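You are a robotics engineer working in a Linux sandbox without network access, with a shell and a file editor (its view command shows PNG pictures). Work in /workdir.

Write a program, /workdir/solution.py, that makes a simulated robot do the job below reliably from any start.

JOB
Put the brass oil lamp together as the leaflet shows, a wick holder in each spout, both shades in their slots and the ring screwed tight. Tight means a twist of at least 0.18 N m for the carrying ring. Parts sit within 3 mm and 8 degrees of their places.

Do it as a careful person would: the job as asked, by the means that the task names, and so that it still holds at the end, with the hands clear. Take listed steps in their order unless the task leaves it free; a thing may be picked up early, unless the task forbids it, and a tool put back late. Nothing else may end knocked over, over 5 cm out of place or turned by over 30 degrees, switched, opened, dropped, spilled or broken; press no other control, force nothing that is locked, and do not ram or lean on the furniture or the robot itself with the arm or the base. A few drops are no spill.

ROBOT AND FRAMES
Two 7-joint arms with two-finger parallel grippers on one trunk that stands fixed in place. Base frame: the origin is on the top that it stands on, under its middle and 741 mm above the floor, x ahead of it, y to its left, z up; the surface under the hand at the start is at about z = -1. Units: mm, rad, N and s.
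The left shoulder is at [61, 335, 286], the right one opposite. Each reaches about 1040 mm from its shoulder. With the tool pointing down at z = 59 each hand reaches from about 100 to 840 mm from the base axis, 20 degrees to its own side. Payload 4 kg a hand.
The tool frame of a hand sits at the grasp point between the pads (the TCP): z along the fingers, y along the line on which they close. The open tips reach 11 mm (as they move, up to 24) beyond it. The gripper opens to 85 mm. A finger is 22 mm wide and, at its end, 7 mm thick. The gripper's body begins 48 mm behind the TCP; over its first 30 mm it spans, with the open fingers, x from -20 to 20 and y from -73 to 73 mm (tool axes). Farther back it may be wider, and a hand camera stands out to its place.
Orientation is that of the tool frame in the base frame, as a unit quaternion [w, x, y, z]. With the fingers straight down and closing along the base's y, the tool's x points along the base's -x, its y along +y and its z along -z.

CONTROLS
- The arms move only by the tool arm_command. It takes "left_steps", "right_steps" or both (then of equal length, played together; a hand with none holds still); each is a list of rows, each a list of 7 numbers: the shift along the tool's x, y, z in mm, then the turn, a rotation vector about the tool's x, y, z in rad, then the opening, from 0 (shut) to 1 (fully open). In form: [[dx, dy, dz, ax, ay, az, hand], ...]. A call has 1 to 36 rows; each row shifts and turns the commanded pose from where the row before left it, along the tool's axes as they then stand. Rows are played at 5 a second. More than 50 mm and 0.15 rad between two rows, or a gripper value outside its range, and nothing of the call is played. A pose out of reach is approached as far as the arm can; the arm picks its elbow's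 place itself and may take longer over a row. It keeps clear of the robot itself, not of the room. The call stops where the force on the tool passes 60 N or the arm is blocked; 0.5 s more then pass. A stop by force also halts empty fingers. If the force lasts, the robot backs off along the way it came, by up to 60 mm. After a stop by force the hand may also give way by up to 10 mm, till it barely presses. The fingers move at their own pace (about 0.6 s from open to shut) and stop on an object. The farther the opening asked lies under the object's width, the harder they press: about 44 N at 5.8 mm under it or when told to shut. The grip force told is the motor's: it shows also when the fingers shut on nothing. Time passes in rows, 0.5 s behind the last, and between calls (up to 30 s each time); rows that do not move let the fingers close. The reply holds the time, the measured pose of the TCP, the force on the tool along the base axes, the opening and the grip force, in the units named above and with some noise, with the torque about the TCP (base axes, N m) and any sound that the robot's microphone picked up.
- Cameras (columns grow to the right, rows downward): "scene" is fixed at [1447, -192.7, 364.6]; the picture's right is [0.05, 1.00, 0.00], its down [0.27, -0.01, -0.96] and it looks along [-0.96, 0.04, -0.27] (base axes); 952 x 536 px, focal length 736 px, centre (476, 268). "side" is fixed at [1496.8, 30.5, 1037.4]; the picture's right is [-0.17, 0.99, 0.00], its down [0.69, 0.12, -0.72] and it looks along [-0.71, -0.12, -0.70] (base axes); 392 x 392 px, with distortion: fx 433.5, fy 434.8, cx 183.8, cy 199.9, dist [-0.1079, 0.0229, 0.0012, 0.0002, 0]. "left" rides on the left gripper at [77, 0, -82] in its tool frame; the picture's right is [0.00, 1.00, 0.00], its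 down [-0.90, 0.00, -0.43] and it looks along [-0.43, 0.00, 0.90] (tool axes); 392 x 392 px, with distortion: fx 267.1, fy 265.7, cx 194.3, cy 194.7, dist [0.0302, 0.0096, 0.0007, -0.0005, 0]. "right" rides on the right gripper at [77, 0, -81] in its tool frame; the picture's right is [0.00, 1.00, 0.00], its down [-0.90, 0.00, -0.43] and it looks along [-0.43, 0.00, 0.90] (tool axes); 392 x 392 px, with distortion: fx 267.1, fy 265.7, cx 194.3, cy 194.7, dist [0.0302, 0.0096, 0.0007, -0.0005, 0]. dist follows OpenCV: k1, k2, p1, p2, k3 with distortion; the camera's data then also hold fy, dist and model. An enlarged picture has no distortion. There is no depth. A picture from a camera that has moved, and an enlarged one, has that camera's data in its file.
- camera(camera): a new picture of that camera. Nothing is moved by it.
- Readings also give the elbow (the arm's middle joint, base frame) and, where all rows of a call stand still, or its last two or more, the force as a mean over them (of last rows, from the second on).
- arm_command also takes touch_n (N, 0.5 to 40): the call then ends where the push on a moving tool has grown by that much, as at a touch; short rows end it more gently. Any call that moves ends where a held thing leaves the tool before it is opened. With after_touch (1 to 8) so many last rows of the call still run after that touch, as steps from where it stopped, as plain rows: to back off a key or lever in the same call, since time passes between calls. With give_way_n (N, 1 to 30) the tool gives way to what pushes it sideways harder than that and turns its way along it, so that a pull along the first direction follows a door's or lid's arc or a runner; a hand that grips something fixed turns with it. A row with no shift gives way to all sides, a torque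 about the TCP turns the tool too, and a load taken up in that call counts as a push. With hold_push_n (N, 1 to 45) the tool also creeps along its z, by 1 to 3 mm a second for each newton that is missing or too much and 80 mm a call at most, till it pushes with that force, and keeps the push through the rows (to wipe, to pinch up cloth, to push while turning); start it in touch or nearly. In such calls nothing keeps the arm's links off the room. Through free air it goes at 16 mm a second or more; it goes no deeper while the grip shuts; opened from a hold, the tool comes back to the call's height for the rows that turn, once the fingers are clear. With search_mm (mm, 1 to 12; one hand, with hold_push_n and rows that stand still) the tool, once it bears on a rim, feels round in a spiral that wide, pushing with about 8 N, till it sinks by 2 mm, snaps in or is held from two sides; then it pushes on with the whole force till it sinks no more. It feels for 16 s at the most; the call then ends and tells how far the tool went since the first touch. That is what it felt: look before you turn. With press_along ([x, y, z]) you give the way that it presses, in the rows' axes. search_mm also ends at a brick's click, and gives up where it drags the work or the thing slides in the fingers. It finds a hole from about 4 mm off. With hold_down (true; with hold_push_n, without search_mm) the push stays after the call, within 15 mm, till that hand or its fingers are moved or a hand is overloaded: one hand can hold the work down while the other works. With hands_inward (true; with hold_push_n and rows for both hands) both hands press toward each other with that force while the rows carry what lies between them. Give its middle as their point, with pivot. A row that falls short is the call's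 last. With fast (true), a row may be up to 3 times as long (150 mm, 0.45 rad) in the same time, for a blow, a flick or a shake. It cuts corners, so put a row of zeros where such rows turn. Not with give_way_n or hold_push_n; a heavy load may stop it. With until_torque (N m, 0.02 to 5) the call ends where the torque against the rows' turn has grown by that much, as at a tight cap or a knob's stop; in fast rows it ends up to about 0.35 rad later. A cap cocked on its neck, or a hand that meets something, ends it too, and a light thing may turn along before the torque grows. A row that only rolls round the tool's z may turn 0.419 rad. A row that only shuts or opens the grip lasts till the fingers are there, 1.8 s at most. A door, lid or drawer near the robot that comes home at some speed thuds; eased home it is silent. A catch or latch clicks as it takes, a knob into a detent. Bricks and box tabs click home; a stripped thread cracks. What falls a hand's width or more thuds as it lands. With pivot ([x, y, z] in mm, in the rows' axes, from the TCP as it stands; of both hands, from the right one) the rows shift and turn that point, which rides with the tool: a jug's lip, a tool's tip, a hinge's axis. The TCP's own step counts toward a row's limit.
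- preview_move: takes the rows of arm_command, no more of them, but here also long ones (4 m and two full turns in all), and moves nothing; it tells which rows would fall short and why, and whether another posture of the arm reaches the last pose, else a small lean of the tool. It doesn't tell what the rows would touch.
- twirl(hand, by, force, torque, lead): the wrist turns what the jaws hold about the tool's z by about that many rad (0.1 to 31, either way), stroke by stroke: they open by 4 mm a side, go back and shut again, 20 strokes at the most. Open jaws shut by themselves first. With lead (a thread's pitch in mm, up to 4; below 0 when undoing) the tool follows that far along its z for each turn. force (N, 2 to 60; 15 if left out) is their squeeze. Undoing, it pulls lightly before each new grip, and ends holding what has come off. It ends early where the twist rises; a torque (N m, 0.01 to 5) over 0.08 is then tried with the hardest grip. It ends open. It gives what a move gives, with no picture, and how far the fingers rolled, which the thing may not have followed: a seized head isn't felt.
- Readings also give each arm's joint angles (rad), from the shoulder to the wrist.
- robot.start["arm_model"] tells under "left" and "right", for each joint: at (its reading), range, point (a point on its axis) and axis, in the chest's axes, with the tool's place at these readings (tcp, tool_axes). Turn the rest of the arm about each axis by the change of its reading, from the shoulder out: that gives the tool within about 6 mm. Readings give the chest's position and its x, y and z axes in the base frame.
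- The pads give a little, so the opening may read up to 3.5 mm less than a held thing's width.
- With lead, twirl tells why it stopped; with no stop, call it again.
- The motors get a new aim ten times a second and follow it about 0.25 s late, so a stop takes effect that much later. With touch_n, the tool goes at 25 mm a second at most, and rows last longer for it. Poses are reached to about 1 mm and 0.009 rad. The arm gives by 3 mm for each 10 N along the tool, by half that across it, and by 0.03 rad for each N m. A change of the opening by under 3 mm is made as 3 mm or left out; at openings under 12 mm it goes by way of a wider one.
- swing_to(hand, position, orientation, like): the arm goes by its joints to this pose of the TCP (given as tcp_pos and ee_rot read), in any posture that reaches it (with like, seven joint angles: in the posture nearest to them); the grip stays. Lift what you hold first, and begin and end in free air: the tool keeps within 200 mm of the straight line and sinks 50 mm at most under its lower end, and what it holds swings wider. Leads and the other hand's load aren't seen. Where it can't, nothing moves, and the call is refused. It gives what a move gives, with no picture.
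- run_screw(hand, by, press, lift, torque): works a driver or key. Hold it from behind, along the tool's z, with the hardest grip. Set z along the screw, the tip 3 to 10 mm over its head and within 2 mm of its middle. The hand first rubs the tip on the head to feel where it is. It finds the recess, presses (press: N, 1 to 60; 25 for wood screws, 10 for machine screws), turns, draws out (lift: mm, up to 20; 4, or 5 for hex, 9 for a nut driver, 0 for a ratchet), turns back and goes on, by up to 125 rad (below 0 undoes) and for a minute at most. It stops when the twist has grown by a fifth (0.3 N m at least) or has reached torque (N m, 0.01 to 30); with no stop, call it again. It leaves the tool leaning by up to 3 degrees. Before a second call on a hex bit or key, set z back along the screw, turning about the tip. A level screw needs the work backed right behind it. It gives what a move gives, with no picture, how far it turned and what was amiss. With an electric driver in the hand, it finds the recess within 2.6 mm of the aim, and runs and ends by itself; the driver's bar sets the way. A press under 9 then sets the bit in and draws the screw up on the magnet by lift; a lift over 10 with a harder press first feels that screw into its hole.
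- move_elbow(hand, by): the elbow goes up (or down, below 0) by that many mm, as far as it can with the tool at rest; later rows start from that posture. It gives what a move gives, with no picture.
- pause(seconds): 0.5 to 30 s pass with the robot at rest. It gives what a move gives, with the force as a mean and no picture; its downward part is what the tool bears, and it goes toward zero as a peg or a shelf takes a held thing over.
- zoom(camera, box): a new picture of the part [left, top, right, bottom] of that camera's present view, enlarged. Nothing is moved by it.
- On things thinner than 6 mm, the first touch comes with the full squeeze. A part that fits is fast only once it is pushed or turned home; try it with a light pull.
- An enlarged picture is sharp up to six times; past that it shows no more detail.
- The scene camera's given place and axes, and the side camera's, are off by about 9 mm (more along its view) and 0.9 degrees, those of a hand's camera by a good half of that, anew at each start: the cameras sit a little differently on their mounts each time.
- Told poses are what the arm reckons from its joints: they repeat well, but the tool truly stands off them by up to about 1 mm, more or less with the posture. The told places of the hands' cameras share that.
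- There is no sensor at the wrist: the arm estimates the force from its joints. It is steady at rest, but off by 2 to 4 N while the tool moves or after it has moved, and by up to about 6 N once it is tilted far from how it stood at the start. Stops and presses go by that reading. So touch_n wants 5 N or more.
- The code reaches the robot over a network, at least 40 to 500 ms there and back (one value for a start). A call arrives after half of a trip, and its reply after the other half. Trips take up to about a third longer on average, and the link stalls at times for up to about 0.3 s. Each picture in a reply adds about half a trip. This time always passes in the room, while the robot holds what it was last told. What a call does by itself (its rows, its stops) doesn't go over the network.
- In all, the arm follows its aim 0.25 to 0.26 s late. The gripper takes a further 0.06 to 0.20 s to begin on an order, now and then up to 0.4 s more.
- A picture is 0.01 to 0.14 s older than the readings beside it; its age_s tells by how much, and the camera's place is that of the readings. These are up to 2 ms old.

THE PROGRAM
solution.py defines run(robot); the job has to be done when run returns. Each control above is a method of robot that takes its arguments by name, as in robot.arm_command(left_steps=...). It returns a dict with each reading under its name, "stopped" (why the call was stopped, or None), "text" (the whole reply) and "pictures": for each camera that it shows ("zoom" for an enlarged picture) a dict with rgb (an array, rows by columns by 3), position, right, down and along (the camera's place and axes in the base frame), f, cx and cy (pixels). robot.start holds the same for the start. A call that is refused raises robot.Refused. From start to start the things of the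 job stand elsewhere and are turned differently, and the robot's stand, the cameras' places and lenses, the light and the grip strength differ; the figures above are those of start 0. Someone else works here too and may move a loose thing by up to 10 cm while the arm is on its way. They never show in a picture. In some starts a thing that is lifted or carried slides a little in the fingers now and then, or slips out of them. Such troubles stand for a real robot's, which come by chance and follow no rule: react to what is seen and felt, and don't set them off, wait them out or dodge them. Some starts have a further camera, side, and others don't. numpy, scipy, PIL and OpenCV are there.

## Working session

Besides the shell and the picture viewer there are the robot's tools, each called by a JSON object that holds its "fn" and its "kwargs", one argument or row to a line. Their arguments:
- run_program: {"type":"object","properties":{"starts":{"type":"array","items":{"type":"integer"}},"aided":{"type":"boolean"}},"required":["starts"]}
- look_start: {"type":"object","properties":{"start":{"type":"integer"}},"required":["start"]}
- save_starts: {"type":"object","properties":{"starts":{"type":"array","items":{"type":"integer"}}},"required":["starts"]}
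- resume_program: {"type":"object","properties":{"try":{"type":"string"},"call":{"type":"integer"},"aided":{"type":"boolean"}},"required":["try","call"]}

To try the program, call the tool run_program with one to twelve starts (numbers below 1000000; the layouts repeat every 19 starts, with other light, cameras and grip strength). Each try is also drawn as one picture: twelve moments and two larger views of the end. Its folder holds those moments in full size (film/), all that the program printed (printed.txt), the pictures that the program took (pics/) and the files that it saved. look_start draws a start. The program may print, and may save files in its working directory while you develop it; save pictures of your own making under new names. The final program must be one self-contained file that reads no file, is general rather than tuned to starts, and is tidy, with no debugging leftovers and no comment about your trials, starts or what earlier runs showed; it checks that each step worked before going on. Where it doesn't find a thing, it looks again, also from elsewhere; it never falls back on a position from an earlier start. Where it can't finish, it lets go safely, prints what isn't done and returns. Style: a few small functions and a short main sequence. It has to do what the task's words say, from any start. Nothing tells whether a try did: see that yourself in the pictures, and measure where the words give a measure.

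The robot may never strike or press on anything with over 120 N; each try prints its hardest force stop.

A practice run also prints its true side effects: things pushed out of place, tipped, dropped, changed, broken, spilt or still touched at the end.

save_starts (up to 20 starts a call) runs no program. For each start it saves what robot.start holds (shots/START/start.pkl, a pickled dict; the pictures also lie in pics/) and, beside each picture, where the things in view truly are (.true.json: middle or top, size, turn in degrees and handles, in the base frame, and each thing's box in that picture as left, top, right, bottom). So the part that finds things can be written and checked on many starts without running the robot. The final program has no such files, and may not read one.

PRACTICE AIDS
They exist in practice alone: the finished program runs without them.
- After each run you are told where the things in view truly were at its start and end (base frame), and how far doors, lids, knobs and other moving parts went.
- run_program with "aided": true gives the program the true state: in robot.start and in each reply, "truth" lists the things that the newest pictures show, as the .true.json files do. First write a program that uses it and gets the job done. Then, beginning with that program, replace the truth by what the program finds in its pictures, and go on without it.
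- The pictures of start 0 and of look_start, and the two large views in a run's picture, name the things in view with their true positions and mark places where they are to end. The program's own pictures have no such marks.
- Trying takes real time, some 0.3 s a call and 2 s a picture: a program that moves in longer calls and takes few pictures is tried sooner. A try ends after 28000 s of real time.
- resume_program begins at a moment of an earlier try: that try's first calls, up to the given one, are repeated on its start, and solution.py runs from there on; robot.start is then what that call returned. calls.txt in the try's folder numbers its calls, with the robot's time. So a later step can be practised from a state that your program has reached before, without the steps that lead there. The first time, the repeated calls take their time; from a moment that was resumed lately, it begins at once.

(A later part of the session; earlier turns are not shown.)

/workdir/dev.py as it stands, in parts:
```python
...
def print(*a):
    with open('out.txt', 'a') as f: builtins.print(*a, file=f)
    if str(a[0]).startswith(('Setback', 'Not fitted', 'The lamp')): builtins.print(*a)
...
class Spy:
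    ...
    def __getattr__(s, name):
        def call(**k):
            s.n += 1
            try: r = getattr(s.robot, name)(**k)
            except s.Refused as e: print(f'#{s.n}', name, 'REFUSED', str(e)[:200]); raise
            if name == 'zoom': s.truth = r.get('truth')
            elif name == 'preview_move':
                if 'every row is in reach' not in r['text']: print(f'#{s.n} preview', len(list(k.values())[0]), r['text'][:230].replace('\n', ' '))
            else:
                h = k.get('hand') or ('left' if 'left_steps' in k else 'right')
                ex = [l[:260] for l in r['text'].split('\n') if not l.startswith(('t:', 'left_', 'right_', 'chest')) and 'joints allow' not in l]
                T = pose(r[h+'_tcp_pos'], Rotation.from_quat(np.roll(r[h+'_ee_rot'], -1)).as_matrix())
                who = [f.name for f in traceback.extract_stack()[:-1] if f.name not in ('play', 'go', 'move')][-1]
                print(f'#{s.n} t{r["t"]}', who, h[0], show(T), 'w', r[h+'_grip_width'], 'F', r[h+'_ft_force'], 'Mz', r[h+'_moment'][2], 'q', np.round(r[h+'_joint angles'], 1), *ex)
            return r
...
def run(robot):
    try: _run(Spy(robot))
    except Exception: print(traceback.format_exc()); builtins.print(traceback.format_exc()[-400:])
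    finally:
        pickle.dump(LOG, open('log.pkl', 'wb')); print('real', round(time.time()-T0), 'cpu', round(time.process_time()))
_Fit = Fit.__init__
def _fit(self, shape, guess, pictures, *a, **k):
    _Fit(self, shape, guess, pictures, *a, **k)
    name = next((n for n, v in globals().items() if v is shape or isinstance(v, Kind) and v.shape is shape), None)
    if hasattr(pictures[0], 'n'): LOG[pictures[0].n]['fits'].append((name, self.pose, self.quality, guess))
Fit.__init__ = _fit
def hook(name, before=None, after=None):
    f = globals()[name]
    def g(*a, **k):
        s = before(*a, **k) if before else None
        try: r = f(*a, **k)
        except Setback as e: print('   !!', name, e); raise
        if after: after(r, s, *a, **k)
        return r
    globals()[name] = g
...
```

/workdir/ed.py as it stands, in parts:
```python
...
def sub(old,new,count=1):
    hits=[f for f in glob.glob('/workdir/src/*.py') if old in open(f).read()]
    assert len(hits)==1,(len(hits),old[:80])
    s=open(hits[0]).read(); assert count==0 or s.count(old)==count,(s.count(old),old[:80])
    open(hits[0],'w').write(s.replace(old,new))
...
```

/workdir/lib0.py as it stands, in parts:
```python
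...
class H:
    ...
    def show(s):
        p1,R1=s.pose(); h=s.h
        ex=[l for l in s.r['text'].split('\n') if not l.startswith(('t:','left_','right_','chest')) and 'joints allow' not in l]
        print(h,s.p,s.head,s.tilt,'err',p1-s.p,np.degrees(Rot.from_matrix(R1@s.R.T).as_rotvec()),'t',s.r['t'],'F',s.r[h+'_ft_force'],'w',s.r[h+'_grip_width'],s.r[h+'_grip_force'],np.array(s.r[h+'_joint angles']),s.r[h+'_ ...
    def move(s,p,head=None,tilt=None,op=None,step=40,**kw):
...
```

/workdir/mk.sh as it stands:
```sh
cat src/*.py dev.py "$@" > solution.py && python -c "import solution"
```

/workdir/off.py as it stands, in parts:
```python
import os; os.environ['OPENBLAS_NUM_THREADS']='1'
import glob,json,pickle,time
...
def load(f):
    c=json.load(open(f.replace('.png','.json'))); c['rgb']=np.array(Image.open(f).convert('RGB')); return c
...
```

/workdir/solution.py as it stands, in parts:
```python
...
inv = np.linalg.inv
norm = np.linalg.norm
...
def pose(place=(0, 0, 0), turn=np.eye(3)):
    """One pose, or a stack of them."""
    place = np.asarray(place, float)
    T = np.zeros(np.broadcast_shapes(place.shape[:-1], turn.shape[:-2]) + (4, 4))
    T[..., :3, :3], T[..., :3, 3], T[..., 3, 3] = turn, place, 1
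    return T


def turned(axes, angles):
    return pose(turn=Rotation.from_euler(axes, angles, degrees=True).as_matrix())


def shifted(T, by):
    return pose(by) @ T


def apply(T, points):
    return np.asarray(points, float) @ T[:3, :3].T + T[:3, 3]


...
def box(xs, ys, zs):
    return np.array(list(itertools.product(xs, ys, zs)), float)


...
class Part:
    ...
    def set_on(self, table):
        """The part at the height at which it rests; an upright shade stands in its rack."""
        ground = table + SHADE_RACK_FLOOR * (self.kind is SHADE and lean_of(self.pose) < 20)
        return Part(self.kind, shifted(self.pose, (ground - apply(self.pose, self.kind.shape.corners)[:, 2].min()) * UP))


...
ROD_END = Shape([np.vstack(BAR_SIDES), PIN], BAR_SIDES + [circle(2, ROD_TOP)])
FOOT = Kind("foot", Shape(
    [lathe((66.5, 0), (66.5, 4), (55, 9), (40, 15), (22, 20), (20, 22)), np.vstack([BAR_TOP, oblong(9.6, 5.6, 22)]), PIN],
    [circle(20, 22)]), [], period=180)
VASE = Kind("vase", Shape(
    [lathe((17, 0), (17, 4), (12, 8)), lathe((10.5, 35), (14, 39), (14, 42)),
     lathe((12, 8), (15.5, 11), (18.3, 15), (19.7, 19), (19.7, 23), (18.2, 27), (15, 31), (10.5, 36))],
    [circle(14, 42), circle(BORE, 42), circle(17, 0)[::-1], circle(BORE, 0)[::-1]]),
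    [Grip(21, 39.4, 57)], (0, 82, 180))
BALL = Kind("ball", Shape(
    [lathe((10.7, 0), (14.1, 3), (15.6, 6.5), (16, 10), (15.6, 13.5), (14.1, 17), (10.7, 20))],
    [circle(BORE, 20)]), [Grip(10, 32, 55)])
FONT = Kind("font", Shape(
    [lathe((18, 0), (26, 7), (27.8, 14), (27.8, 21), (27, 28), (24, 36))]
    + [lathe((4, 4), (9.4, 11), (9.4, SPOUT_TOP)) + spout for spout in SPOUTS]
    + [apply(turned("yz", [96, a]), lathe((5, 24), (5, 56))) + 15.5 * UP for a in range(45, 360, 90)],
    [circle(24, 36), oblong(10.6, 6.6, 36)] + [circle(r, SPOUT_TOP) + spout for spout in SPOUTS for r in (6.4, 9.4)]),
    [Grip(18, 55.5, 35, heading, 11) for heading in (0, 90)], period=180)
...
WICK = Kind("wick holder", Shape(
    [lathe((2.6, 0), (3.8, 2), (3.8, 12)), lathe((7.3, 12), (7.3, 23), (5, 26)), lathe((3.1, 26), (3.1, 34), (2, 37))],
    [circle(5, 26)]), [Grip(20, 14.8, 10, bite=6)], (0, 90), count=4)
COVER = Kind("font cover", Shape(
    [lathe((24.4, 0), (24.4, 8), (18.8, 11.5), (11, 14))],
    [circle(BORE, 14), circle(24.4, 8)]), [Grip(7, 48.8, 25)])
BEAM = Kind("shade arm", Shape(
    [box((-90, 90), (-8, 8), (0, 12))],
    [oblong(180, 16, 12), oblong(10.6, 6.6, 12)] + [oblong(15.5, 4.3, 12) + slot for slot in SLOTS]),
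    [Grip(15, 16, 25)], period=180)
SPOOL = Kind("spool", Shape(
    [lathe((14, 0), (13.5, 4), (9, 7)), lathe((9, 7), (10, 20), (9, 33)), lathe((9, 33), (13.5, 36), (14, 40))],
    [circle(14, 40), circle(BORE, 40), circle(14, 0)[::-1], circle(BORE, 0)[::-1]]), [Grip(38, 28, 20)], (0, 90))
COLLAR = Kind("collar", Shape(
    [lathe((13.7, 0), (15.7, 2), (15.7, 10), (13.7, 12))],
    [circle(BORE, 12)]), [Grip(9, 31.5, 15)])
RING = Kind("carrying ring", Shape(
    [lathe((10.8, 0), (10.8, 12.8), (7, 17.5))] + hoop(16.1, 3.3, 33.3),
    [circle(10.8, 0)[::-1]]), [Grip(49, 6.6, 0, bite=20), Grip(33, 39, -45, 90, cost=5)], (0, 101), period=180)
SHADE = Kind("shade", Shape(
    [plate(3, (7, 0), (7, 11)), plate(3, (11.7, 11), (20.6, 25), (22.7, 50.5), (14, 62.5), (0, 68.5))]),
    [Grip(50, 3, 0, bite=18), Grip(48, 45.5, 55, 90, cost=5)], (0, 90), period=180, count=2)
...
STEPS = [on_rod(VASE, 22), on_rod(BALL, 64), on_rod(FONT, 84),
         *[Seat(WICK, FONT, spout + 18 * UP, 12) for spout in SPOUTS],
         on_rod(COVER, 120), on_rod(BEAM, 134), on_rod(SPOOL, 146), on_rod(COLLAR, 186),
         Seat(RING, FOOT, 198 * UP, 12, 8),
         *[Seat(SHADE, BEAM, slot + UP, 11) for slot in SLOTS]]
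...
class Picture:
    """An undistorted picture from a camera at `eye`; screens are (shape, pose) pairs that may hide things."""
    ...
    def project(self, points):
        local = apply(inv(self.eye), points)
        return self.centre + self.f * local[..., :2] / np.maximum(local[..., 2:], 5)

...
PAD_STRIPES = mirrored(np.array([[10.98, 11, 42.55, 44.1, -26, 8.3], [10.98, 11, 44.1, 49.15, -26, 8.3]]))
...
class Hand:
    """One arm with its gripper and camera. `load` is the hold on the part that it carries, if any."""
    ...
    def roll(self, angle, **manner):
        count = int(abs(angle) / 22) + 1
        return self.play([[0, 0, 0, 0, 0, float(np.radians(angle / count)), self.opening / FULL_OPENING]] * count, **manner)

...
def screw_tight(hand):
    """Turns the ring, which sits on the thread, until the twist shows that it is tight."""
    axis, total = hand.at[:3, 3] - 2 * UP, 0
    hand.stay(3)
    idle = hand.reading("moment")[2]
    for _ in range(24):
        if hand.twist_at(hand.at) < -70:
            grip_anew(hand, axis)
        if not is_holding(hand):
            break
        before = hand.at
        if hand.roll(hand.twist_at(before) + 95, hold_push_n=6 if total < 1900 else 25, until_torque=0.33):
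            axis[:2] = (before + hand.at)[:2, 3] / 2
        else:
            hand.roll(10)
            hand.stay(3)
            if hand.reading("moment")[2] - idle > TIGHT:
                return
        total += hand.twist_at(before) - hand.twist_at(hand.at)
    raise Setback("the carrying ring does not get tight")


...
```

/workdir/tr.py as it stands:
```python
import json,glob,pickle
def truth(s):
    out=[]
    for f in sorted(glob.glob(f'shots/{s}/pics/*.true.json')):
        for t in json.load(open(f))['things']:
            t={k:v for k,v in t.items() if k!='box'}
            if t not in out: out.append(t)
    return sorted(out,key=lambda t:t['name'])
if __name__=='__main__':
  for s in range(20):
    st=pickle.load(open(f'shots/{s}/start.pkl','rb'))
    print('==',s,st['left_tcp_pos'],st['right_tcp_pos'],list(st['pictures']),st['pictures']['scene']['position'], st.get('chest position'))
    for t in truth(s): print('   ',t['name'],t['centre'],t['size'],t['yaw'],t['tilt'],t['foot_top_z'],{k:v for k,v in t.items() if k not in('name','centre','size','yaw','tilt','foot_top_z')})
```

{"fn": "run_program", "kwargs": {
  "starts": [0,1,2,3,5,6,7,8,13,19],
  "aided": true
}}

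```text
start 0: the program ran to its end; ended at 78 s after 50 calls; force stops 0; side effects: none; picture: runs/011_start0/film.png
truly, at the start (base frame, mm): lamp foot middle [407.0, -155.0, 104.0], turned 144.0 degrees; vase turning middle [583.0, -25.0, 20.0], turned 152.0 degrees; ball turning middle [317.0, -40.0, 9.0], turned -113.0 degrees; oil font middle [690.0, -364.0, 17.0], turned -143.0 degrees; wick holder middle [161.0, -184.0, 17.0], turned -129.0 degrees; wick holder middle [537.0, -231.0, 17.0], turned -129.0 degrees; wick holder middle [459.0, 63.0, 17.0], turned -48.0 degrees; wick holder middle [330.0, -213.0, 17.0], turned 72.0 degrees; font cover middle [440.0, 6.0, 6.0], turned -46.0 degrees; shade arm middle [816.0, -222.0, 5.0], turned -7.0 degrees; lamp shade middle [279.0, 65.0, 38.0], turned 164.0 degrees; lamp shade middle [210.0, 85.0, 38.0], turned 164.0 degrees; spool turning middle [300.0, 143.0, 19.0], turned -132.0 degrees; wooden collar middle [82.0, -39.0, 5.0], turned 155.0 degrees; carrying ring middle [388.0, 69.0, 7.0], turned -34.0 degrees; oil lamp leaflet middle [563.0, -509.0, 132.0], turned 147.0 degrees
truly, at the end (base frame, mm): lamp foot middle [407.0, -155.0, 104.0], turned 144.0 degrees; vase turning middle [583.0, -25.0, 20.0], turned 152.0 degrees; ball turning middle [317.0, -40.0, 9.0], turned -113.0 degrees; oil font middle [690.0, -364.0, 17.0], turned -143.0 degrees; wick holder middle [161.0, -184.0, 17.0], turned -129.0 degrees; wick holder middle [537.0, -231.0, 17.0], turned -129.0 degrees; wick holder middle [459.0, 63.0, 17.0], turned -48.0 degrees; wick holder middle [330.0, -213.0, 17.0], turned 72.0 degrees; font cover middle [440.0, 6.0, 6.0], turned -46.0 degrees; shade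 arm middle [816.0, -222.0, 5.0], turned -7.0 degrees; lamp shade middle [279.0, 65.0, 38.0], turned 164.0 degrees; lamp shade middle [210.0, 85.0, 38.0], turned 164.0 degrees; spool turning middle [300.0, 143.0, 19.0], turned -132.0 degrees; wooden collar middle [82.0, -39.0, 5.0], turned 155.0 degrees; carrying ring middle [388.0, 69.0, 7.0], turned -34.0 degrees; shade block middle [244.0, 75.0, 7.0], turned 164.0 degrees
on.py", line 1432, in g
    try: r = f(*a, **k)
             ~^^^^^^^^^
  File "solution.py", line 1332, in advance
    plan = set_out(bench, hands, part, seat.kind.twins(bench.goal(seat)), seat.depth, axial=seat.kind is RING)
  File "solution.py", line 1434, in g
    if after: after(r, s, *a, **k)
              ~~~~~^^^^^^^^^^^^^^^
TypeError: <lambda>() got an unexpected keyword argument 'axial'

start 1: the program ran to its end; ended at 72 s after 50 calls; force stops 0; side effects: none; picture: runs/011_start1/film.png
truly, at the start (base frame, mm): lamp foot middle [171.0, -132.0, 96.0], turned 90.0 degrees; vase turning middle [-2.0, -217.0, 12.0], turned -51.0 degrees; ball turning middle [198.0, 316.0, 1.0], turned 62.0 degrees; oil font middle [177.0, -419.0, 9.0], turned -84.0 degrees; wick holder middle [78.0, -53.0, 10.0], turned -162.0 degrees; wick holder middle [191.0, 261.0, 10.0], turned -110.0 degrees; wick holder middle [165.0, -2.0, 10.0], turned -158.0 degrees; wick holder middle [7.0, -88.0, 10.0], turned -37.0 degrees; font cover middle [286.0, -476.0, -2.0], turned 133.0 degrees; shade arm middle [315.0, -223.0, -3.0], turned -93.0 degrees; lamp shade middle [172.0, 85.0, 31.0], turned 107.0 degrees; lamp shade middle [152.0, 154.0, 31.0], turned 107.0 degrees; spool turning middle [244.0, 238.0, 11.0], turned 154.0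 degrees; wooden collar middle [279.0, -53.0, -3.0], turned 21.0 degrees; carrying ring middle [305.0, 317.0, -1.0], turned -137.0 degrees
truly, at the end (base frame, mm): lamp foot middle [171.0, -132.0, 96.0], turned 90.0 degrees; vase turning middle [-2.0, -217.0, 12.0], turned -51.0 degrees; ball turning middle [198.0, 316.0, 1.0], turned 62.0 degrees; oil font middle [177.0, -419.0, 9.0], turned -84.0 degrees; wick holder middle [78.0, -53.0, 10.0], turned -162.0 degrees; wick holder middle [191.0, 261.0, 10.0], turned -110.0 degrees; wick holder middle [165.0, -2.0, 10.0], turned -158.0 degrees; wick holder middle [7.0, -88.0, 10.0], turned -37.0 degrees; font cover middle [286.0, -476.0, -2.0], turned 133.0 degrees; shade arm middle [315.0, -223.0, -3.0], turned -93.0 degrees; lamp shade middle [172.0, 85.0, 31.0], turned 107.0 degrees; lamp shade middle [152.0, 154.0, 31.0], turned 107.0 degrees; spool turning middle [244.0, 238.0, 11.0], turned 154.0 degrees; wooden collar middle [279.0, -53.0, -3.0], turned 21.0 degrees; carrying ring middle [305.0, 317.0, -1.0], turned -137.0 degrees; oil lamp leaflet middle [-183.0, -302.0, 124.0], turned 96.0 degrees
on.py", line 1432, in g
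    try: r = f(*a, **k)
             ~^^^^^^^^^
  File "solution.py", line 1332, in advance
    plan = set_out(bench, hands, part, seat.kind.twins(bench.goal(seat)), seat.depth, axial=seat.kind is RING)
  File "solution.py", line 1434, in g
    if after: after(r, s, *a, **k)
              ~~~~~^^^^^^^^^^^^^^^
TypeError: <lambda>() got an unexpected keyword argument 'axial'

start 2: the program ran to its end; ended at 76 s after 53 calls; force stops 0; side effects: none; picture: runs/011_start2/film.png
truly, at the start (base frame, mm): lamp foot middle [434.0, -124.0, 100.0], turned -150.0 degrees; vase turning middle [804.0, -241.0, 16.0], turned -95.0 degrees; ball turning middle [282.0, 196.0, 5.0], turned 18.0 degrees; oil font middle [637.0, -129.0, 13.0], turned -38.0 degrees; wick holder middle [557.0, 26.0, 14.0], turned 52.0 degrees; wick holder middle [271.0, 269.0, 14.0], turned 36.0 degrees; wick holder middle [352.0, 4.0, 14.0], turned -91.0 degrees; wick holder middle [259.0, -124.0, 14.0], turned -14.0 degrees; font cover middle [410.0, 120.0, 2.0], turned 151.0 degrees; shade arm middle [706.0, -35.0, 1.0], turned 158.0 degrees; lamp shade middle [301.0, 89.0, 35.0], turned 147.0 degrees; lamp shade middle [241.0, 129.0, 35.0], turned 147.0 degrees; spool turning middle [253.0, -186.0, 15.0], turned 145.0 degrees; wooden collar middle [184.0, 299.0, 1.0], turned 160.0 degrees; carrying ring middle [498.0, 82.0, 3.0], turned 176.0 degrees; oil lamp leaflet middle [644.0, -453.0, 128.0], turned 141.0 degrees
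truly, at the end (base frame, mm): lamp foot middle [434.0, -124.0, 100.0], turned -150.0 degrees; vase turning middle [804.0, -241.0, 16.0], turned -95.0 degrees; ball turning middle [282.0, 196.0, 5.0], turned 18.0 degrees; oil font middle [637.0, -129.0, 13.0], turned -38.0 degrees; wick holder middle [557.0, 26.0, 14.0], turned 52.0 degrees; wick holder middle [271.0, 269.0, 14.0], turned 36.0 degrees; wick holder middle [352.0, 4.0, 14.0], turned -91.0 degrees; wick holder middle [259.0, -124.0, 14.0], turned -14.0 degrees; font cover middle [410.0, 120.0, 2.0], turned 151.0 degrees; shade arm middle [706.0, -35.0, 1.0], turned 158.0 degrees; lamp shade middle [301.0, 89.0, 35.0], turned 147.0 degrees; lamp shade middle [241.0, 129.0, 35.0], turned 147.0 degrees; spool turning middle [253.0, -186.0, 15.0], turned 145.0 degrees; wooden collar middle [184.0, 299.0, 1.0], turned 160.0 degrees; carrying ring middle [498.0, 82.0, 3.0], turned 176.0 degrees; oil lamp leaflet middle [644.0, -453.0, 128.0], turned 141.0 degrees
on.py", line 1432, in g
    try: r = f(*a, **k)
             ~^^^^^^^^^
  File "solution.py", line 1332, in advance
    plan = set_out(bench, hands, part, seat.kind.twins(bench.goal(seat)), seat.depth, axial=seat.kind is RING)
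  File "solution.py", line 1434, in g
    if after: after(r, s, *a, **k)
              ~~~~~^^^^^^^^^^^^^^^
TypeError: <lambda>() got an unexpected keyword argument 'axial'

start 3: the program ran to its end; ended at 64 s after 53 calls; force stops 0; side effects: none; picture: runs/011_start3/film.png
truly, at the start (base frame, mm): lamp foot middle [544.0, -43.0, 101.0], turned 71.0 degrees; vase turning middle [419.0, -270.0, 17.0], turned -141.0 degrees; ball turning middle [497.0, -217.0, 6.0], turned -152.0 degrees; oil font middle [664.0, -387.0, 14.0], turned -113.0 degrees; wick holder middle [263.0, -41.0, 14.0], turned 31.0 degrees; wick holder middle [152.0, 162.0, 14.0], turned 36.0 degrees; wick holder middle [310.0, 241.0, 14.0], turned 160.0 degrees; wick holder middle [248.0, -111.0, 14.0], turned 125.0 degrees; font cover middle [784.0, -130.0, 3.0], turned 174.0 degrees; shade arm middle [696.0, -262.0, 2.0], turned 127.0 degrees; lamp shade middle [340.0, 40.0, 35.0], turned 175.0 degrees; lamp shade middle [269.0, 46.0, 35.0], turned 175.0 degrees; spool turning middle [367.0, -88.0, 16.0], turned 163.0 degrees; wooden collar middle [376.0, 104.0, 2.0], turned -136.0 degrees; carrying ring middle [192.0, 248.0, 4.0], turned -83.0 degrees; shade block middle [305.0, 43.0, 4.0], turned 175.0 degrees
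truly, at the end (base frame, mm): lamp foot middle [544.0, -43.0, 101.0], turned 71.0 degrees; vase turning middle [419.0, -270.0, 17.0], turned -141.0 degrees; ball turning middle [497.0, -217.0, 6.0], turned -152.0 degrees; oil font middle [664.0, -387.0, 14.0], turned -113.0 degrees; wick holder middle [263.0, -41.0, 14.0], turned 31.0 degrees; wick holder middle [152.0, 162.0, 14.0], turned 36.0 degrees; wick holder middle [310.0, 241.0, 14.0], turned 160.0 degrees; wick holder middle [248.0, -111.0, 14.0], turned 125.0 degrees; font cover middle [784.0, -130.0, 3.0], turned 174.0 degrees; shade arm middle [696.0, -262.0, 2.0], turned 127.0 degrees; lamp shade middle [340.0, 40.0, 35.0], turned 175.0 degrees; lamp shade middle [269.0, 46.0, 35.0], turned 175.0 degrees; spool turning middle [367.0, -88.0, 16.0], turned 163.0 degrees; wooden collar middle [376.0, 104.0, 2.0], turned -136.0 degrees; carrying ring middle [192.0, 248.0, 4.0], turned -83.0 degrees; oil lamp leaflet middle [447.0, -476.0, 128.0], turned 142.0 degrees
on.py", line 1432, in g
    try: r = f(*a, **k)
             ~^^^^^^^^^
  File "solution.py", line 1332, in advance
    plan = set_out(bench, hands, part, seat.kind.twins(bench.goal(seat)), seat.depth, axial=seat.kind is RING)
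  File "solution.py", line 1434, in g
    if after: after(r, s, *a, **k)
              ~~~~~^^^^^^^^^^^^^^^
TypeError: <lambda>() got an unexpected keyword argument 'axial'

start 5: the program ran to its end; ended at 66 s after 50 calls; force stops 0; side effects: none; picture: runs/011_start5/film.png
truly, at the start (base frame, mm): lamp foot middle [352.0, -408.0, 105.0], turned 26.0 degrees; vase turning middle [586.0, -523.0, 21.0], turned -96.0 degrees; ball turning middle [102.0, -152.0, 10.0], turned 19.0 degrees; oil font middle [486.0, -599.0, 18.0], turned 46.0 degrees; wick holder middle [322.0, 24.0, 18.0], turned 111.0 degrees; wick holder middle [348.0, 77.0, 18.0], turned -30.0 degrees; wick holder middle [481.0, -149.0, 18.0], turned 84.0 degrees; wick holder middle [395.0, 83.0, 18.0], turned -155.0 degrees; font cover middle [357.0, -95.0, 7.0], turned -9.0 degrees; shade arm middle [478.0, -249.0, 6.0], turned 114.0 degrees; lamp shade middle [223.0, 22.0, 39.0], turned 129.0 degrees; lamp shade middle [177.0, 77.0, 39.0], turned 129.0 degrees; spool turning middle [384.0, -199.0, 20.0], turned -28.0 degrees; wooden collar middle [109.0, -210.0, 6.0], turned -134.0 degrees; carrying ring middle [290.0, 151.0, 8.0], turned -10.0 degrees; oil lamp leaflet middle [203.0, -593.0, 132.0], turned 125.0 degrees
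truly, at the end (base frame, mm): lamp foot middle [352.0, -408.0, 105.0], turned 26.0 degrees; vase turning middle [586.0, -523.0, 21.0], turned -96.0 degrees; ball turning middle [102.0, -152.0, 10.0], turned 19.0 degrees; oil font middle [486.0, -599.0, 18.0], turned 46.0 degrees; wick holder middle [322.0, 24.0, 18.0], turned 111.0 degrees; wick holder middle [348.0, 77.0, 18.0], turned -30.0 degrees; wick holder middle [481.0, -149.0, 18.0], turned 84.0 degrees; wick holder middle [395.0, 83.0, 18.0], turned -155.0 degrees; font cover middle [357.0, -95.0, 7.0], turned -9.0 degrees; shade arm middle [478.0, -249.0, 6.0], turned 114.0 degrees; lamp shade middle [223.0, 22.0, 39.0], turned 129.0 degrees; lamp shade middle [177.0, 77.0, 39.0], turned 129.0 degrees; spool turning middle [384.0, -199.0, 20.0], turned -28.0 degrees; wooden collar middle [109.0, -210.0, 6.0], turned -134.0 degrees; carrying ring middle [290.0, 151.0, 8.0], turned -10.0 degrees; oil lamp leaflet middle [203.0, -593.0, 132.0], turned 125.0 degrees
on.py", line 1432, in g
    try: r = f(*a, **k)
             ~^^^^^^^^^
  File "solution.py", line 1332, in advance
    plan = set_out(bench, hands, part, seat.kind.twins(bench.goal(seat)), seat.depth, axial=seat.kind is RING)
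  File "solution.py", line 1434, in g
    if after: after(r, s, *a, **k)
              ~~~~~^^^^^^^^^^^^^^^
TypeError: <lambda>() got an unexpected keyword argument 'axial'

start 6: the program ran to its end; ended at 71 s after 54 calls; force stops 0; side effects: none; picture: runs/011_start6/film.png
truly, at the start (base frame, mm): lamp foot middle [364.0, -155.0, 100.0], turned -36.0 degrees; vase turning middle [577.0, -18.0, 16.0], turned -81.0 degrees; ball turning middle [6.0, 123.0, 5.0], turned -93.0 degrees; oil font middle [670.0, -306.0, 13.0], turned 38.0 degrees; wick holder middle [91.0, -48.0, 3.0], turned 164.0 degrees; wick holder middle [290.0, -24.0, 14.0], turned 58.0 degrees; wick holder middle [454.0, -65.0, 14.0], turned 57.0 degrees; wick holder middle [326.0, 166.0, 14.0], turned -43.0 degrees; font cover middle [502.0, -243.0, 2.0], turned 10.0 degrees; shade arm middle [697.0, -123.0, 1.0], turned -20.0 degrees; lamp shade middle [263.0, 64.0, 35.0], turned 144.0 degrees; lamp shade middle [205.0, 106.0, 35.0], turned 144.0 degrees; spool turning middle [389.0, 6.0, 15.0], turned 145.0 degrees; wooden collar middle [35.0, 182.0, 1.0], turned 38.0 degrees; carrying ring middle [260.0, 198.0, 3.0], turned 164.0 degrees; oil lamp leaflet middle [458.0, -507.0, 128.0], turned 149.0 degrees
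truly, at the end (base frame, mm): lamp foot middle [364.0, -155.0, 100.0], turned -36.0 degrees; vase turning middle [577.0, -18.0, 16.0], turned -81.0 degrees; ball turning middle [6.0, 123.0, 5.0], turned -93.0 degrees; oil font middle [670.0, -306.0, 13.0], turned 38.0 degrees; wick holder middle [91.0, -48.0, 3.0], turned 164.0 degrees; wick holder middle [290.0, -24.0, 14.0], turned 58.0 degrees; wick holder middle [454.0, -65.0, 14.0], turned 57.0 degrees; wick holder middle [326.0, 166.0, 14.0], turned -43.0 degrees; font cover middle [502.0, -243.0, 2.0], turned 10.0 degrees; shade arm middle [697.0, -123.0, 1.0], turned -20.0 degrees; lamp shade middle [263.0, 64.0, 35.0], turned 144.0 degrees; lamp shade middle [205.0, 106.0, 35.0], turned 144.0 degrees; spool turning middle [389.0, 6.0, 15.0], turned 145.0 degrees; wooden collar middle [35.0, 182.0, 1.0], turned 38.0 degrees; carrying ring middle [260.0, 198.0, 3.0], turned 164.0 degrees; shade block middle [234.0, 85.0, 3.0], turned 144.0 degrees
on.py", line 1432, in g
    try: r = f(*a, **k)
             ~^^^^^^^^^
  File "solution.py", line 1332, in advance
    plan = set_out(bench, hands, part, seat.kind.twins(bench.goal(seat)), seat.depth, axial=seat.kind is RING)
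  File "solution.py", line 1434, in g
    if after: after(r, s, *a, **k)
              ~~~~~^^^^^^^^^^^^^^^
TypeError: <lambda>() got an unexpected keyword argument 'axial'

start 7: the program ran to its end; ended at 86 s after 55 calls; force stops 0; side effects: none; picture: runs/011_start7/film.png
truly, at the start (base frame, mm): lamp foot middle [535.0, -120.0, 96.0], turned -65.0 degrees; vase turning middle [361.0, -16.0, 12.0], turned -75.0 degrees; ball turning middle [394.0, 64.0, 1.0], turned 101.0 degrees; oil font middle [666.0, -237.0, 9.0], turned -150.0 degrees; wick holder middle [66.0, 40.0, 10.0], turned 30.0 degrees; wick holder middle [222.0, 67.0, 10.0], turned 63.0 degrees; wick holder middle [319.0, 74.0, 10.0], turned 77.0 degrees; wick holder middle [213.0, -52.0, 10.0], turned -129.0 degrees; font cover middle [467.0, 149.0, -2.0], turned 89.0 degrees; shade arm middle [578.0, -363.0, -3.0], turned -62.0 degrees; lamp shade middle [253.0, 142.0, 31.0], turned 138.0 degrees; lamp shade middle [199.0, 190.0, 31.0], turned 138.0 degrees; spool turning middle [405.0, -71.0, 11.0], turned 25.0 degrees; wooden collar middle [88.0, 242.0, -3.0], turned -8.0 degrees; carrying ring middle [364.0, 167.0, -1.0], turned -29.0 degrees; oil lamp leaflet middle [415.0, -500.0, 124.0], turned 141.0 degrees
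truly, at the end (base frame, mm): lamp foot middle [535.0, -120.0, 96.0], turned -65.0 degrees; vase turning middle [361.0, -16.0, 12.0], turned -75.0 degrees; ball turning middle [394.0, 64.0, 1.0], turned 101.0 degrees; oil font middle [666.0, -237.0, 9.0], turned -150.0 degrees; wick holder middle [66.0, 40.0, 10.0], turned 30.0 degrees; wick holder middle [222.0, 67.0, 10.0], turned 63.0 degrees; wick holder middle [319.0, 74.0, 10.0], turned 77.0 degrees; wick holder middle [213.0, -52.0, 10.0], turned -129.0 degrees; font cover middle [467.0, 149.0, -2.0], turned 89.0 degrees; shade arm middle [578.0, -363.0, -3.0], turned -62.0 degrees; lamp shade middle [253.0, 142.0, 31.0], turned 138.0 degrees; lamp shade middle [199.0, 190.0, 31.0], turned 138.0 degrees; spool turning middle [405.0, -71.0, 11.0], turned 25.0 degrees; wooden collar middle [88.0, 242.0, -3.0], turned -8.0 degrees; carrying ring middle [364.0, 167.0, -1.0], turned -29.0 degrees; wick board middle [149.0, 48.0, -1.0], turned 139.0 degrees
on.py", line 1432, in g
    try: r = f(*a, **k)
             ~^^^^^^^^^
  File "solution.py", line 1332, in advance
    plan = set_out(bench, hands, part, seat.kind.twins(bench.goal(seat)), seat.depth, axial=seat.kind is RING)
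  File "solution.py", line 1434, in g
    if after: after(r, s, *a, **k)
              ~~~~~^^^^^^^^^^^^^^^
TypeError: <lambda>() got an unexpected keyword argument 'axial'

start 8: the program ran to its end; ended at 109 s after 61 calls; force stops 0; side effects: none; picture: runs/011_start8/film.png
truly, at the start (base frame, mm): lamp foot middle [402.0, -162.0, 96.0], turned 32.0 degrees; vase turning middle [278.0, -62.0, 12.0], turned -128.0 degrees; ball turning middle [236.0, 174.0, 1.0], turned 150.0 degrees; oil font middle [548.0, -296.0, 9.0], turned 167.0 degrees; wick holder middle [448.0, 46.0, 10.0], turned -101.0 degrees; wick holder middle [73.0, -4.0, 10.0], turned -162.0 degrees; wick holder middle [415.0, 104.0, 10.0], turned -1.0 degrees; wick holder middle [293.0, -251.0, 10.0], turned 12.0 degrees; font cover middle [533.0, -58.0, -2.0], turned -14.0 degrees; shade arm middle [682.0, -465.0, -3.0], turned -29.0 degrees; lamp shade middle [230.0, 23.0, 31.0], turned 116.0 degrees; lamp shade middle [198.0, 88.0, 31.0], turned 116.0 degrees; spool turning middle [420.0, -3.0, 11.0], turned -171.0 degrees; wooden collar middle [371.0, 80.0, -3.0], turned -60.0 degrees; carrying ring middle [295.0, 123.0, -1.0], turned -29.0 degrees; oil lamp leaflet middle [349.0, -548.0, 124.0], turned 142.0 degrees
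truly, at the end (base frame, mm): lamp foot middle [402.0, -162.0, 96.0], turned 32.0 degrees; vase turning middle [278.0, -62.0, 12.0], turned -128.0 degrees; ball turning middle [236.0, 174.0, 1.0], turned 150.0 degrees; oil font middle [548.0, -296.0, 9.0], turned 167.0 degrees; wick holder middle [448.0, 46.0, 10.0], turned -101.0 degrees; wick holder middle [73.0, -4.0, 10.0], turned -162.0 degrees; wick holder middle [415.0, 104.0, 10.0], turned -1.0 degrees; wick holder middle [293.0, -251.0, 10.0], turned 12.0 degrees; font cover middle [533.0, -58.0, -2.0], turned -14.0 degrees; shade arm middle [682.0, -465.0, -3.0], turned -29.0 degrees; lamp shade middle [230.0, 23.0, 31.0], turned 116.0 degrees; lamp shade middle [198.0, 88.0, 31.0], turned 116.0 degrees; spool turning middle [420.0, -3.0, 11.0], turned -171.0 degrees; wooden collar middle [371.0, 80.0, -3.0], turned -60.0 degrees; carrying ring middle [295.0, 123.0, -1.0], turned -29.0 degrees; shade block middle [214.0, 56.0, -1.0], turned 116.0 degrees
on.py", line 1432, in g
    try: r = f(*a, **k)
             ~^^^^^^^^^
  File "solution.py", line 1332, in advance
    plan = set_out(bench, hands, part, seat.kind.twins(bench.goal(seat)), seat.depth, axial=seat.kind is RING)
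  File "solution.py", line 1434, in g
    if after: after(r, s, *a, **k)
              ~~~~~^^^^^^^^^^^^^^^
TypeError: <lambda>() got an unexpected keyword argument 'axial'

start 13: the program ran to its end; ended at 71 s after 52 calls; force stops 0; side effects: none; picture: runs/011_start13/film.png
truly, at the start (base frame, mm): lamp foot middle [424.0, -165.0, 95.0], turned 33.0 degrees; vase turning middle [467.0, -31.0, 11.0], turned 49.0 degrees; ball turning middle [562.0, -151.0, 0.0], turned 168.0 degrees; oil font middle [536.0, -441.0, 8.0], turned -172.0 degrees; wick holder middle [-23.0, 158.0, 9.0], turned 145.0 degrees; wick holder middle [328.0, -87.0, 9.0], turned 21.0 degrees; wick holder middle [109.0, -167.0, 9.0], turned 101.0 degrees; wick holder middle [111.0, 264.0, 9.0], turned -1.0 degrees; font cover middle [517.0, -289.0, -3.0], turned -166.0 degrees; shade arm middle [661.0, -276.0, -4.0], turned -30.0 degrees; lamp shade middle [315.0, 68.0, 30.0], turned 139.0 degrees; lamp shade middle [260.0, 115.0, 30.0], turned 139.0 degrees; spool turning middle [381.0, 15.0, 10.0], turned 61.0 degrees; wooden collar middle [238.0, -136.0, -4.0], turned -1.0 degrees; carrying ring middle [195.0, 202.0, -2.0], turned 37.0 degrees; shade block middle [288.0, 92.0, -2.0], turned 139.0 degrees
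truly, at the end (base frame, mm): lamp foot middle [424.0, -165.0, 95.0], turned 33.0 degrees; vase turning middle [467.0, -31.0, 11.0], turned 49.0 degrees; ball turning middle [562.0, -151.0, 0.0], turned 168.0 degrees; oil font middle [536.0, -441.0, 8.0], turned -172.0 degrees; wick holder middle [-23.0, 158.0, 9.0], turned 145.0 degrees; wick holder middle [328.0, -87.0, 9.0], turned 21.0 degrees; wick holder middle [109.0, -167.0, 9.0], turned 101.0 degrees; wick holder middle [111.0, 264.0, 9.0], turned -1.0 degrees; font cover middle [517.0, -289.0, -3.0], turned -166.0 degrees; shade arm middle [661.0, -276.0, -4.0], turned -30.0 degrees; lamp shade middle [315.0, 68.0, 30.0], turned 139.0 degrees; lamp shade middle [260.0, 115.0, 30.0], turned 139.0 degrees; spool turning middle [381.0, 15.0, 10.0], turned 61.0 degrees; wooden collar middle [238.0, -136.0, -4.0], turned -1.0 degrees; carrying ring middle [195.0, 202.0, -2.0], turned 37.0 degrees; shade block middle [288.0, 92.0, -2.0], turned 139.0 degrees
on.py", line 1432, in g
    try: r = f(*a, **k)
             ~^^^^^^^^^
  File "solution.py", line 1332, in advance
    plan = set_out(bench, hands, part, seat.kind.twins(bench.goal(seat)), seat.depth, axial=seat.kind is RING)
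  File "solution.py", line 1434, in g
    if after: after(r, s, *a, **k)
              ~~~~~^^^^^^^^^^^^^^^
TypeError: <lambda>() got an unexpected keyword argument 'axial'

start 19: the program ran to its end; ended at 70 s after 55 calls; force stops 0; side effects: none; picture: runs/011_start19/film.png
truly, at the start (base frame, mm): lamp foot middle [407.0, -155.0, 101.0], turned 144.0 degrees; vase turning middle [583.0, -25.0, 17.0], turned 152.0 degrees; ball turning middle [317.0, -40.0, 6.0], turned -113.0 degrees; oil font middle [690.0, -364.0, 14.0], turned -143.0 degrees; wick holder middle [161.0, -184.0, 14.0], turned -129.0 degrees; wick holder middle [537.0, -231.0, 14.0], turned -129.0 degrees; wick holder middle [459.0, 63.0, 14.0], turned -48.0 degrees; wick holder middle [330.0, -213.0, 14.0], turned 72.0 degrees; font cover middle [440.0, 6.0, 3.0], turned -46.0 degrees; shade arm middle [816.0, -222.0, 2.0], turned -7.0 degrees; lamp shade middle [279.0, 65.0, 35.0], turned 164.0 degrees; lamp shade middle [210.0, 85.0, 35.0], turned 164.0 degrees; spool turning middle [300.0, 143.0, 16.0], turned -132.0 degrees; wooden collar middle [82.0, -39.0, 2.0], turned 155.0 degrees; carrying ring middle [388.0, 69.0, 4.0], turned -34.0 degrees; oil lamp leaflet middle [563.0, -509.0, 129.0], turned 147.0 degrees
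truly, at the end (base frame, mm): lamp foot middle [407.0, -155.0, 101.0], turned 144.0 degrees; vase turning middle [583.0, -25.0, 17.0], turned 152.0 degrees; ball turning middle [317.0, -40.0, 6.0], turned -113.0 degrees; oil font middle [690.0, -364.0, 14.0], turned -143.0 degrees; wick holder middle [161.0, -184.0, 14.0], turned -129.0 degrees; wick holder middle [537.0, -231.0, 14.0], turned -129.0 degrees; wick holder middle [459.0, 63.0, 14.0], turned -48.0 degrees; wick holder middle [330.0, -213.0, 14.0], turned 72.0 degrees; font cover middle [440.0, 6.0, 3.0], turned -46.0 degrees; shade arm middle [816.0, -222.0, 2.0], turned -7.0 degrees; lamp shade middle [279.0, 65.0, 35.0], turned 164.0 degrees; lamp shade middle [210.0, 85.0, 35.0], turned 164.0 degrees; spool turning middle [300.0, 143.0, 16.0], turned -132.0 degrees; wooden collar middle [82.0, -39.0, 2.0], turned 155.0 degrees; carrying ring middle [388.0, 69.0, 4.0], turned -34.0 degrees; shade block middle [244.0, 75.0, 4.0], turned 164.0 degrees
on.py", line 1432, in g
    try: r = f(*a, **k)
             ~^^^^^^^^^
  File "solution.py", line 1332, in advance
    plan = set_out(bench, hands, part, seat.kind.twins(bench.goal(seat)), seat.depth, axial=seat.kind is RING)
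  File "solution.py", line 1434, in g
    if after: after(r, s, *a, **k)
              ~~~~~^^^^^^^^^^^^^^^
TypeError: <lambda>() got an unexpected keyword argument 'axial'
```

```bash
cd /workdir && python - <<'EOF'
s=open('dev.py').read()
s=s.replace("""        s = before(*a, **k) if before else None
""","""        s = safe(before, *a)
""").replace("""        if after: after(r, s, *a, **k)
""","""        safe(after, r, s, *a)
""").replace("def hook(name","""def safe(f, *a):
    try: return f and f(*a)
    except Exception as e: print('   hook error', repr(e))
def hook(name""").replace("traceback.format_exc()[-400:]","traceback.format_exc()[-150:]")
open('dev.py','w').write(s)
EOF
cat > mock.py <<'EOF'
"""Crude offline robot for smoke tests: python mock.py START [events]; events like drop:3 move:2 (n-th grip)"""
import os,sys; os.environ['OPENBLAS_NUM_THREADS']='1'
import pickle,numpy as np,cv2
sys.path.insert(0,'/workdir'); os.chdir('/workdir')
from tr import truth
import solution as S
from solution import *
NAMES=dict(foot=FOOT,vase=VASE,ball=BALL,wick=WICK,cover=COVER,arm=BEAM,spool=SPOOL,collar=COLLAR,ring=RING)
class Mock:
    class Refused(Exception): pass
    def __init__(s,n,events=()):
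        s.start=pickle.load(open(f'/workdir/shots/{n}/start.pkl','rb')); s.parts=[]; s.events=events; s.grips=0; s.t=0; s.turn=0
        tr=truth(n); s.table=[t for t in tr if 'foot' in t['name']][0]['centre'][2]-105
        for t in tr:
            k=FONT if t['name']=='oil font' else SHADE if t['name']=='lamp shade' else next((v for a,v in NAMES.items() if a in t['name'].split() and 'board' not in t['name']),None)
            if k: s.parts.append(Part(k,pose(t['centre'])@turned('z',t['yaw'])@turned('x',min(k.leans,key=lambda l:abs(l-t['tilt'])))).set_on(s.table))
        s.T={};s.w={};s.mount={};s.held={}
        for h in('left','right'):
            H=Hand(s,h); s.T[h]=H.at; s.mount[h]=H.mount; s.w[h]=85; s.held[h]=None
        s.foot=next(p for p in s.parts if p.kind is FOOT)
    def reply(s,stopped=None,mz=0):
        s.t+=1; r=dict(t=s.t,stopped=stopped,text=stopped or '',pictures={})
        for h,T in s.T.items():
            r.update({h+'_tcp_pos':T[:3,3].tolist(),h+'_ee_rot':np.roll(Rotation.from_matrix(T[:3,:3]).as_quat(),1).tolist(),h+'_ft_force':[0,0,0],h+'_moment':[0,0,.4*(s.turn>1500 and s.held[h] is not None)],h+'_grip_width':s.w[h],h+'_grip_force':30,h+'_joint angles':[0]*7,h+'_elbow':[0,0,700]})
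        return r
    def floor(s,p):
        d=norm((p.pose-s.foot.pose)[:2,3])
        z={WICK:102,SHADE:135}.get(p.kind)
        if z and 55<d<80: return s.table+z
        if d<4: return s.table+next(q.place[2] for q in STEPS if q.kind is p.kind)+4*(p.kind is RING and s.turn<100)
        return Part(p.kind,p.pose).set_on(s.table).pose[2,3]
    def put(s,h,T):
        s.T[h]=T
        if s.held[h]: s.held[h][0].pose=T@s.held[h][1]
    def arm_command(s,**k):
        h='left' if 'left_steps' in k else 'right'; assert len(k[h+'_steps'])<=36
        for r in k[h+'_steps']:
            assert norm(r[:3])<=50 and norm(r[3:6])<=(.419 if not any(r[:5]) else .15) and 0<=r[6]<=1 and all(isinstance(x,(int,float)) for x in r),r
            s.put(h,s.T[h]@pose(r[:3],Rotation.from_rotvec(r[3:6]).as_matrix())); w=r[6]*85
            if s.held[h]:
                p=s.held[h][0]
                if w>s.w[h]+1: p.pose[2,3]=s.floor(p); s.held[h]=None
                elif f'drop:{s.grips}' in s.events and s.T[h][2,3]>130:
                    p.pose=Part(p.kind,pose((500,-100,0))@turned('x',p.kind.leans[-1])).set_on(s.table).pose; s.held[h]=None; s.w[h]=0; return s.reply('the held thing left the tool')
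                elif p.pose[2,3]<s.floor(p)-1 and 'touch_n' in k: return s.reply('touch')
                elif 'until_torque' in k:
                    s.turn+=np.degrees(r[5])
                    if s.turn>1500: return s.reply('the torque grew')
            elif w<1 and s.w[h]>1:
                p=min(s.parts,key=lambda p:norm(p.middle-s.T[h][:3,3]))
                if norm(p.middle-s.T[h][:3,3])<40:
                    s.grips+=1; s.held[h]=p,inv(s.T[h])@p.pose; y=np.ptp(apply(s.held[h][1],p.kind.shape.corners)[:,1])
                    s.w[h]=min((g.width for g in p.kind.grips),key=lambda g:abs(g-y+2))
                    if f'move:{s.grips}' in s.events:
                        for q in s.parts:
                            if q.kind is BALL: q.pose=shifted(q.pose,(0,70,0))
                    if f'lamp:{s.grips}' in s.events:
                        for q in [q for q in s.parts if q.pose[2,3]>15 and q is not p]+[s.foot]: q.pose=shifted(q.pose,(40,50,0))
            if not s.held[h]: s.w[h]=w
        return s.reply()
    def preview_move(s,**k):
        assert len(list(k.values())[0])<=36
        return dict(text='every row is in reach')
    def swing_to(s,hand,position,orientation,like): s.put(hand,pose(position,Rotation.from_quat(np.roll(orientation,-1)).as_matrix())); return s.reply()
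    def move_elbow(s,**k): return s.reply()
    def pause(s,**k): return s.reply()
    def zoom(s,camera,box):
        z=640/(box[2]-box[0]); L=s.start['pictures'][camera]
        d=dict(rgb=np.zeros((640,640,3),np.uint8),f=L['f']*z,cx=(L['cx']-box[0])*z,cy=(L['cy']-box[1])*z); im=d['rgb']; im[:]=(60,100,180)
        p=Picture(d,s.T[camera]@s.mount[camera]); e=p.eye[:3,3]
        items=[(q.kind.shape,q.pose,(200,180,160) if q.kind is COLLAR else (200+i%3*25,150+i%3*30,50)) for i,q in enumerate(s.parts)]+[(ROD_END,s.foot.pose,(170,130,30))]
        items.sort(key=lambda a:a[1][2,3]+189*(a[0] is ROD_END))
        items+=[(PAD_STRIPES,s.T[camera],(150,150,150))]*(s.w[camera]>84)
        px=lambda P:np.round(p.project(P)*16).astype(np.int32)
        for sh,T,c in items:
            for piece in sh.pieces: cv2.fillConvexPoly(im,cv2.convexHull(px(apply(T,piece))),c,shift=4)
            for i,r in enumerate(sh.rims):
                r=apply(T,r)
                if np.cross(r[1]-r[0],r[2]-r[1])@(e-r[0])>0:
                    m=np.zeros((640,640),np.uint8); cv2.fillConvexPoly(m,px(r),1,shift=4); im[m>0]=im[m>0]*(.8-.05*(i%4))
        return dict(pictures=dict(zoom=d))
if __name__=='__main__':
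    m=Mock(int(sys.argv[1]),sys.argv[2:]); os.makedirs(f'/tmp/mock{sys.argv[1]}',exist_ok=True); os.chdir(f'/tmp/mock{sys.argv[1]}')
    if os.path.exists('out.txt'): os.remove('out.txt')
    S.run(m)
EOF
sh mk.sh; time python mock.py 4 drop:2; grep -v '^#' /tmp/mock4/out.txt | grep -E '==|!!|error|table|Error|File' | cut -c1-150 | tail -40; grep -h table runs/011*/out.txt | cut -c1-100
```

```text
Setback: the left hand did not get through.
Not fitted: collar, carrying ring, shade, shade
   table -2.2 foot [ 555.83 -281.3    -2.18] [86.42  0.01  0.  ] missing ['collar'] [('spool', 448, -69, 0), ('carry', 368, -140, 101), ('wick ', 289,
== vase [ 697.43 -213.58   -2.1 ] [ 0.  0. -0.] cpu 52 call 64
== ball [500.86   5.46  -3.96] [ 0. -0. -0.] cpu 57 call 89
   !! advance the left hand did not get through
   table -2.2 foot [ 556.07 -280.31   -2.18] [22.28  0.    0.  ] missing ['collar'] [('spool', 448, -69, 0), ('carry', 368, -140, 101), ('wick ', 289,
== ball [498.93 -98.33  -2.15] [-0.  0. -0.] cpu 60 call 131
== font [ 714.49 -463.6    -2.41] [177.07  -0.    -0.  ] cpu 66 call 161
== wick holder [ 288.94 -167.47   -3.98] [ 0. -0.  0.] cpu 70 call 185
== wick holder [299.89 122.42  -3.98] [-0. -0.  0.] cpu 75 call 211
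== wick holder [376.92 154.43  -3.99] [ 0. -0. -0.] cpu 79 call 234
== wick holder [362.91 100.39  -3.99] [ 0. -0.  0.] cpu 82 call 257
== font cover [ 363.93 -242.92   -2.05] [ 0.  0. -0.] cpu 86 call 280
== shade arm [ 845.45 -279.2    -2.41] [153.99  -0.     0.  ] cpu 91 call 307
== spool [447.94 -68.59  -3.92] [-0.  0.  0.] cpu 95 call 334
   table -2.2 foot [ 556.87 -281.06   -2.18] [22.78  0.    0.  ] missing ['collar'] [('carry', 368, -140, 101), ('shade', 257, 21, 0), ('shade', 210, 
   table -2.2 foot [ 556.87 -281.06   -2.18] [22.78  0.    0.  ] missing ['collar'] [('carry', 368, -140, 101), ('shade', 257, 21, 0), ('shade', 210, 
   table -2.2 foot [ 556.87 -281.06   -2.18] [22.78  0.    0.  ] missing ['collar'] [('carry', 368, -140, 101), ('shade', 257, 21, 0), ('shade', 210, 
   table -2.2 foot [ 556.87 -281.06   -2.18] [22.78  0.    0.  ] missing ['collar'] [('carry', 368, -140, 101), ('shade', 257, 21, 0), ('shade', 210, 
   table -2.2 foot [ 556.87 -281.06   -2.18] [22.78  0.    0.  ] missing ['collar'] [('carry', 368, -140, 101), ('shade', 257, 21, 0), ('shade', 210, 
   table -2.2 foot [ 556.87 -281.06   -2.18] [22.78  0.    0.  ] missing ['collar'] [('carry', 368, -140, 101), ('shade', 257, 21, 0), ('shade', 210, 
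   table -2.2 foot [ 556.87 -281.06   -2.18] [22.78  0.    0.  ] missing ['collar'] [('carry', 368, -140, 101), ('shade', 257, 21, 0), ('shade', 210, 
   table -2.2 foot [ 556.87 -281.06   -2.18] [22.78  0.    0.  ] missing ['collar'] [('carry', 368, -140, 101), ('shade', 257, 21, 0), ('shade', 210, 
   table -2.2 foot [ 556.87 -281.06   -2.18] [22.78  0.    0.  ] missing ['collar'] [('carry', 368, -140, 101), ('shade', 257, 21, 0), ('shade', 210, 
   table -2.2 foot [ 556.87 -281.06   -2.18] [22.78  0.    0.  ] missing ['collar'] [('carry', 368, -140, 101), ('shade', 257, 21, 0), ('shade', 210, 
   table -3.1 foot [ 407.49 -155.76   -3.12] [88.27 -0.    0.  ] missing ['wick holder'] [('ball', 3
   table -9.0 foot [ 171.41 -132.18   -9.01] [89.75 -0.   -0.  ] missing ['carrying ring', 'shade'] 
   table -9.1 foot [ 423.84 -163.9    -9.07] [145.65  -0.    -0.  ] missing ['wick holder', 'shade a
   table -4.9 foot [ 409.   -157.03   -4.91] [149.92   0.    -0.  ] missing ['wick holder', 'shade a
   table -4.9 foot [ 434.96 -124.48   -4.9 ] [35.2 -0.  -0. ] missing [] [('font', 638, -131, 0), ('
   table -3.7 foot [546.43 -41.45  -3.7 ] [71.01 -0.   -0.  ] missing ['wick holder', 'shade arm'] [
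   table -0.8 foot [ 354.59 -409.86   -0.76] [40.07 -0.   -0.  ] missing [] [('shade', 223, 22, 1), 
   table -6.0 foot [ 366.58 -156.13   -5.97] [29.09 -0.   -0.  ] missing [] [('wick ', 456, -65, 0),
   table -11.1 foot [ 535.61 -120.8   -11.09] [34.8  0.   0. ] missing [] [('vase', 361, -17, 0), ('
   table -8.7 foot [ 403.66 -161.41   -8.73] [33.23 -0.   -0.  ] missing ['shade arm', 'shade'] [('c
real	1m45.846s
user	1m41.493s
sys	0m5.354s
```

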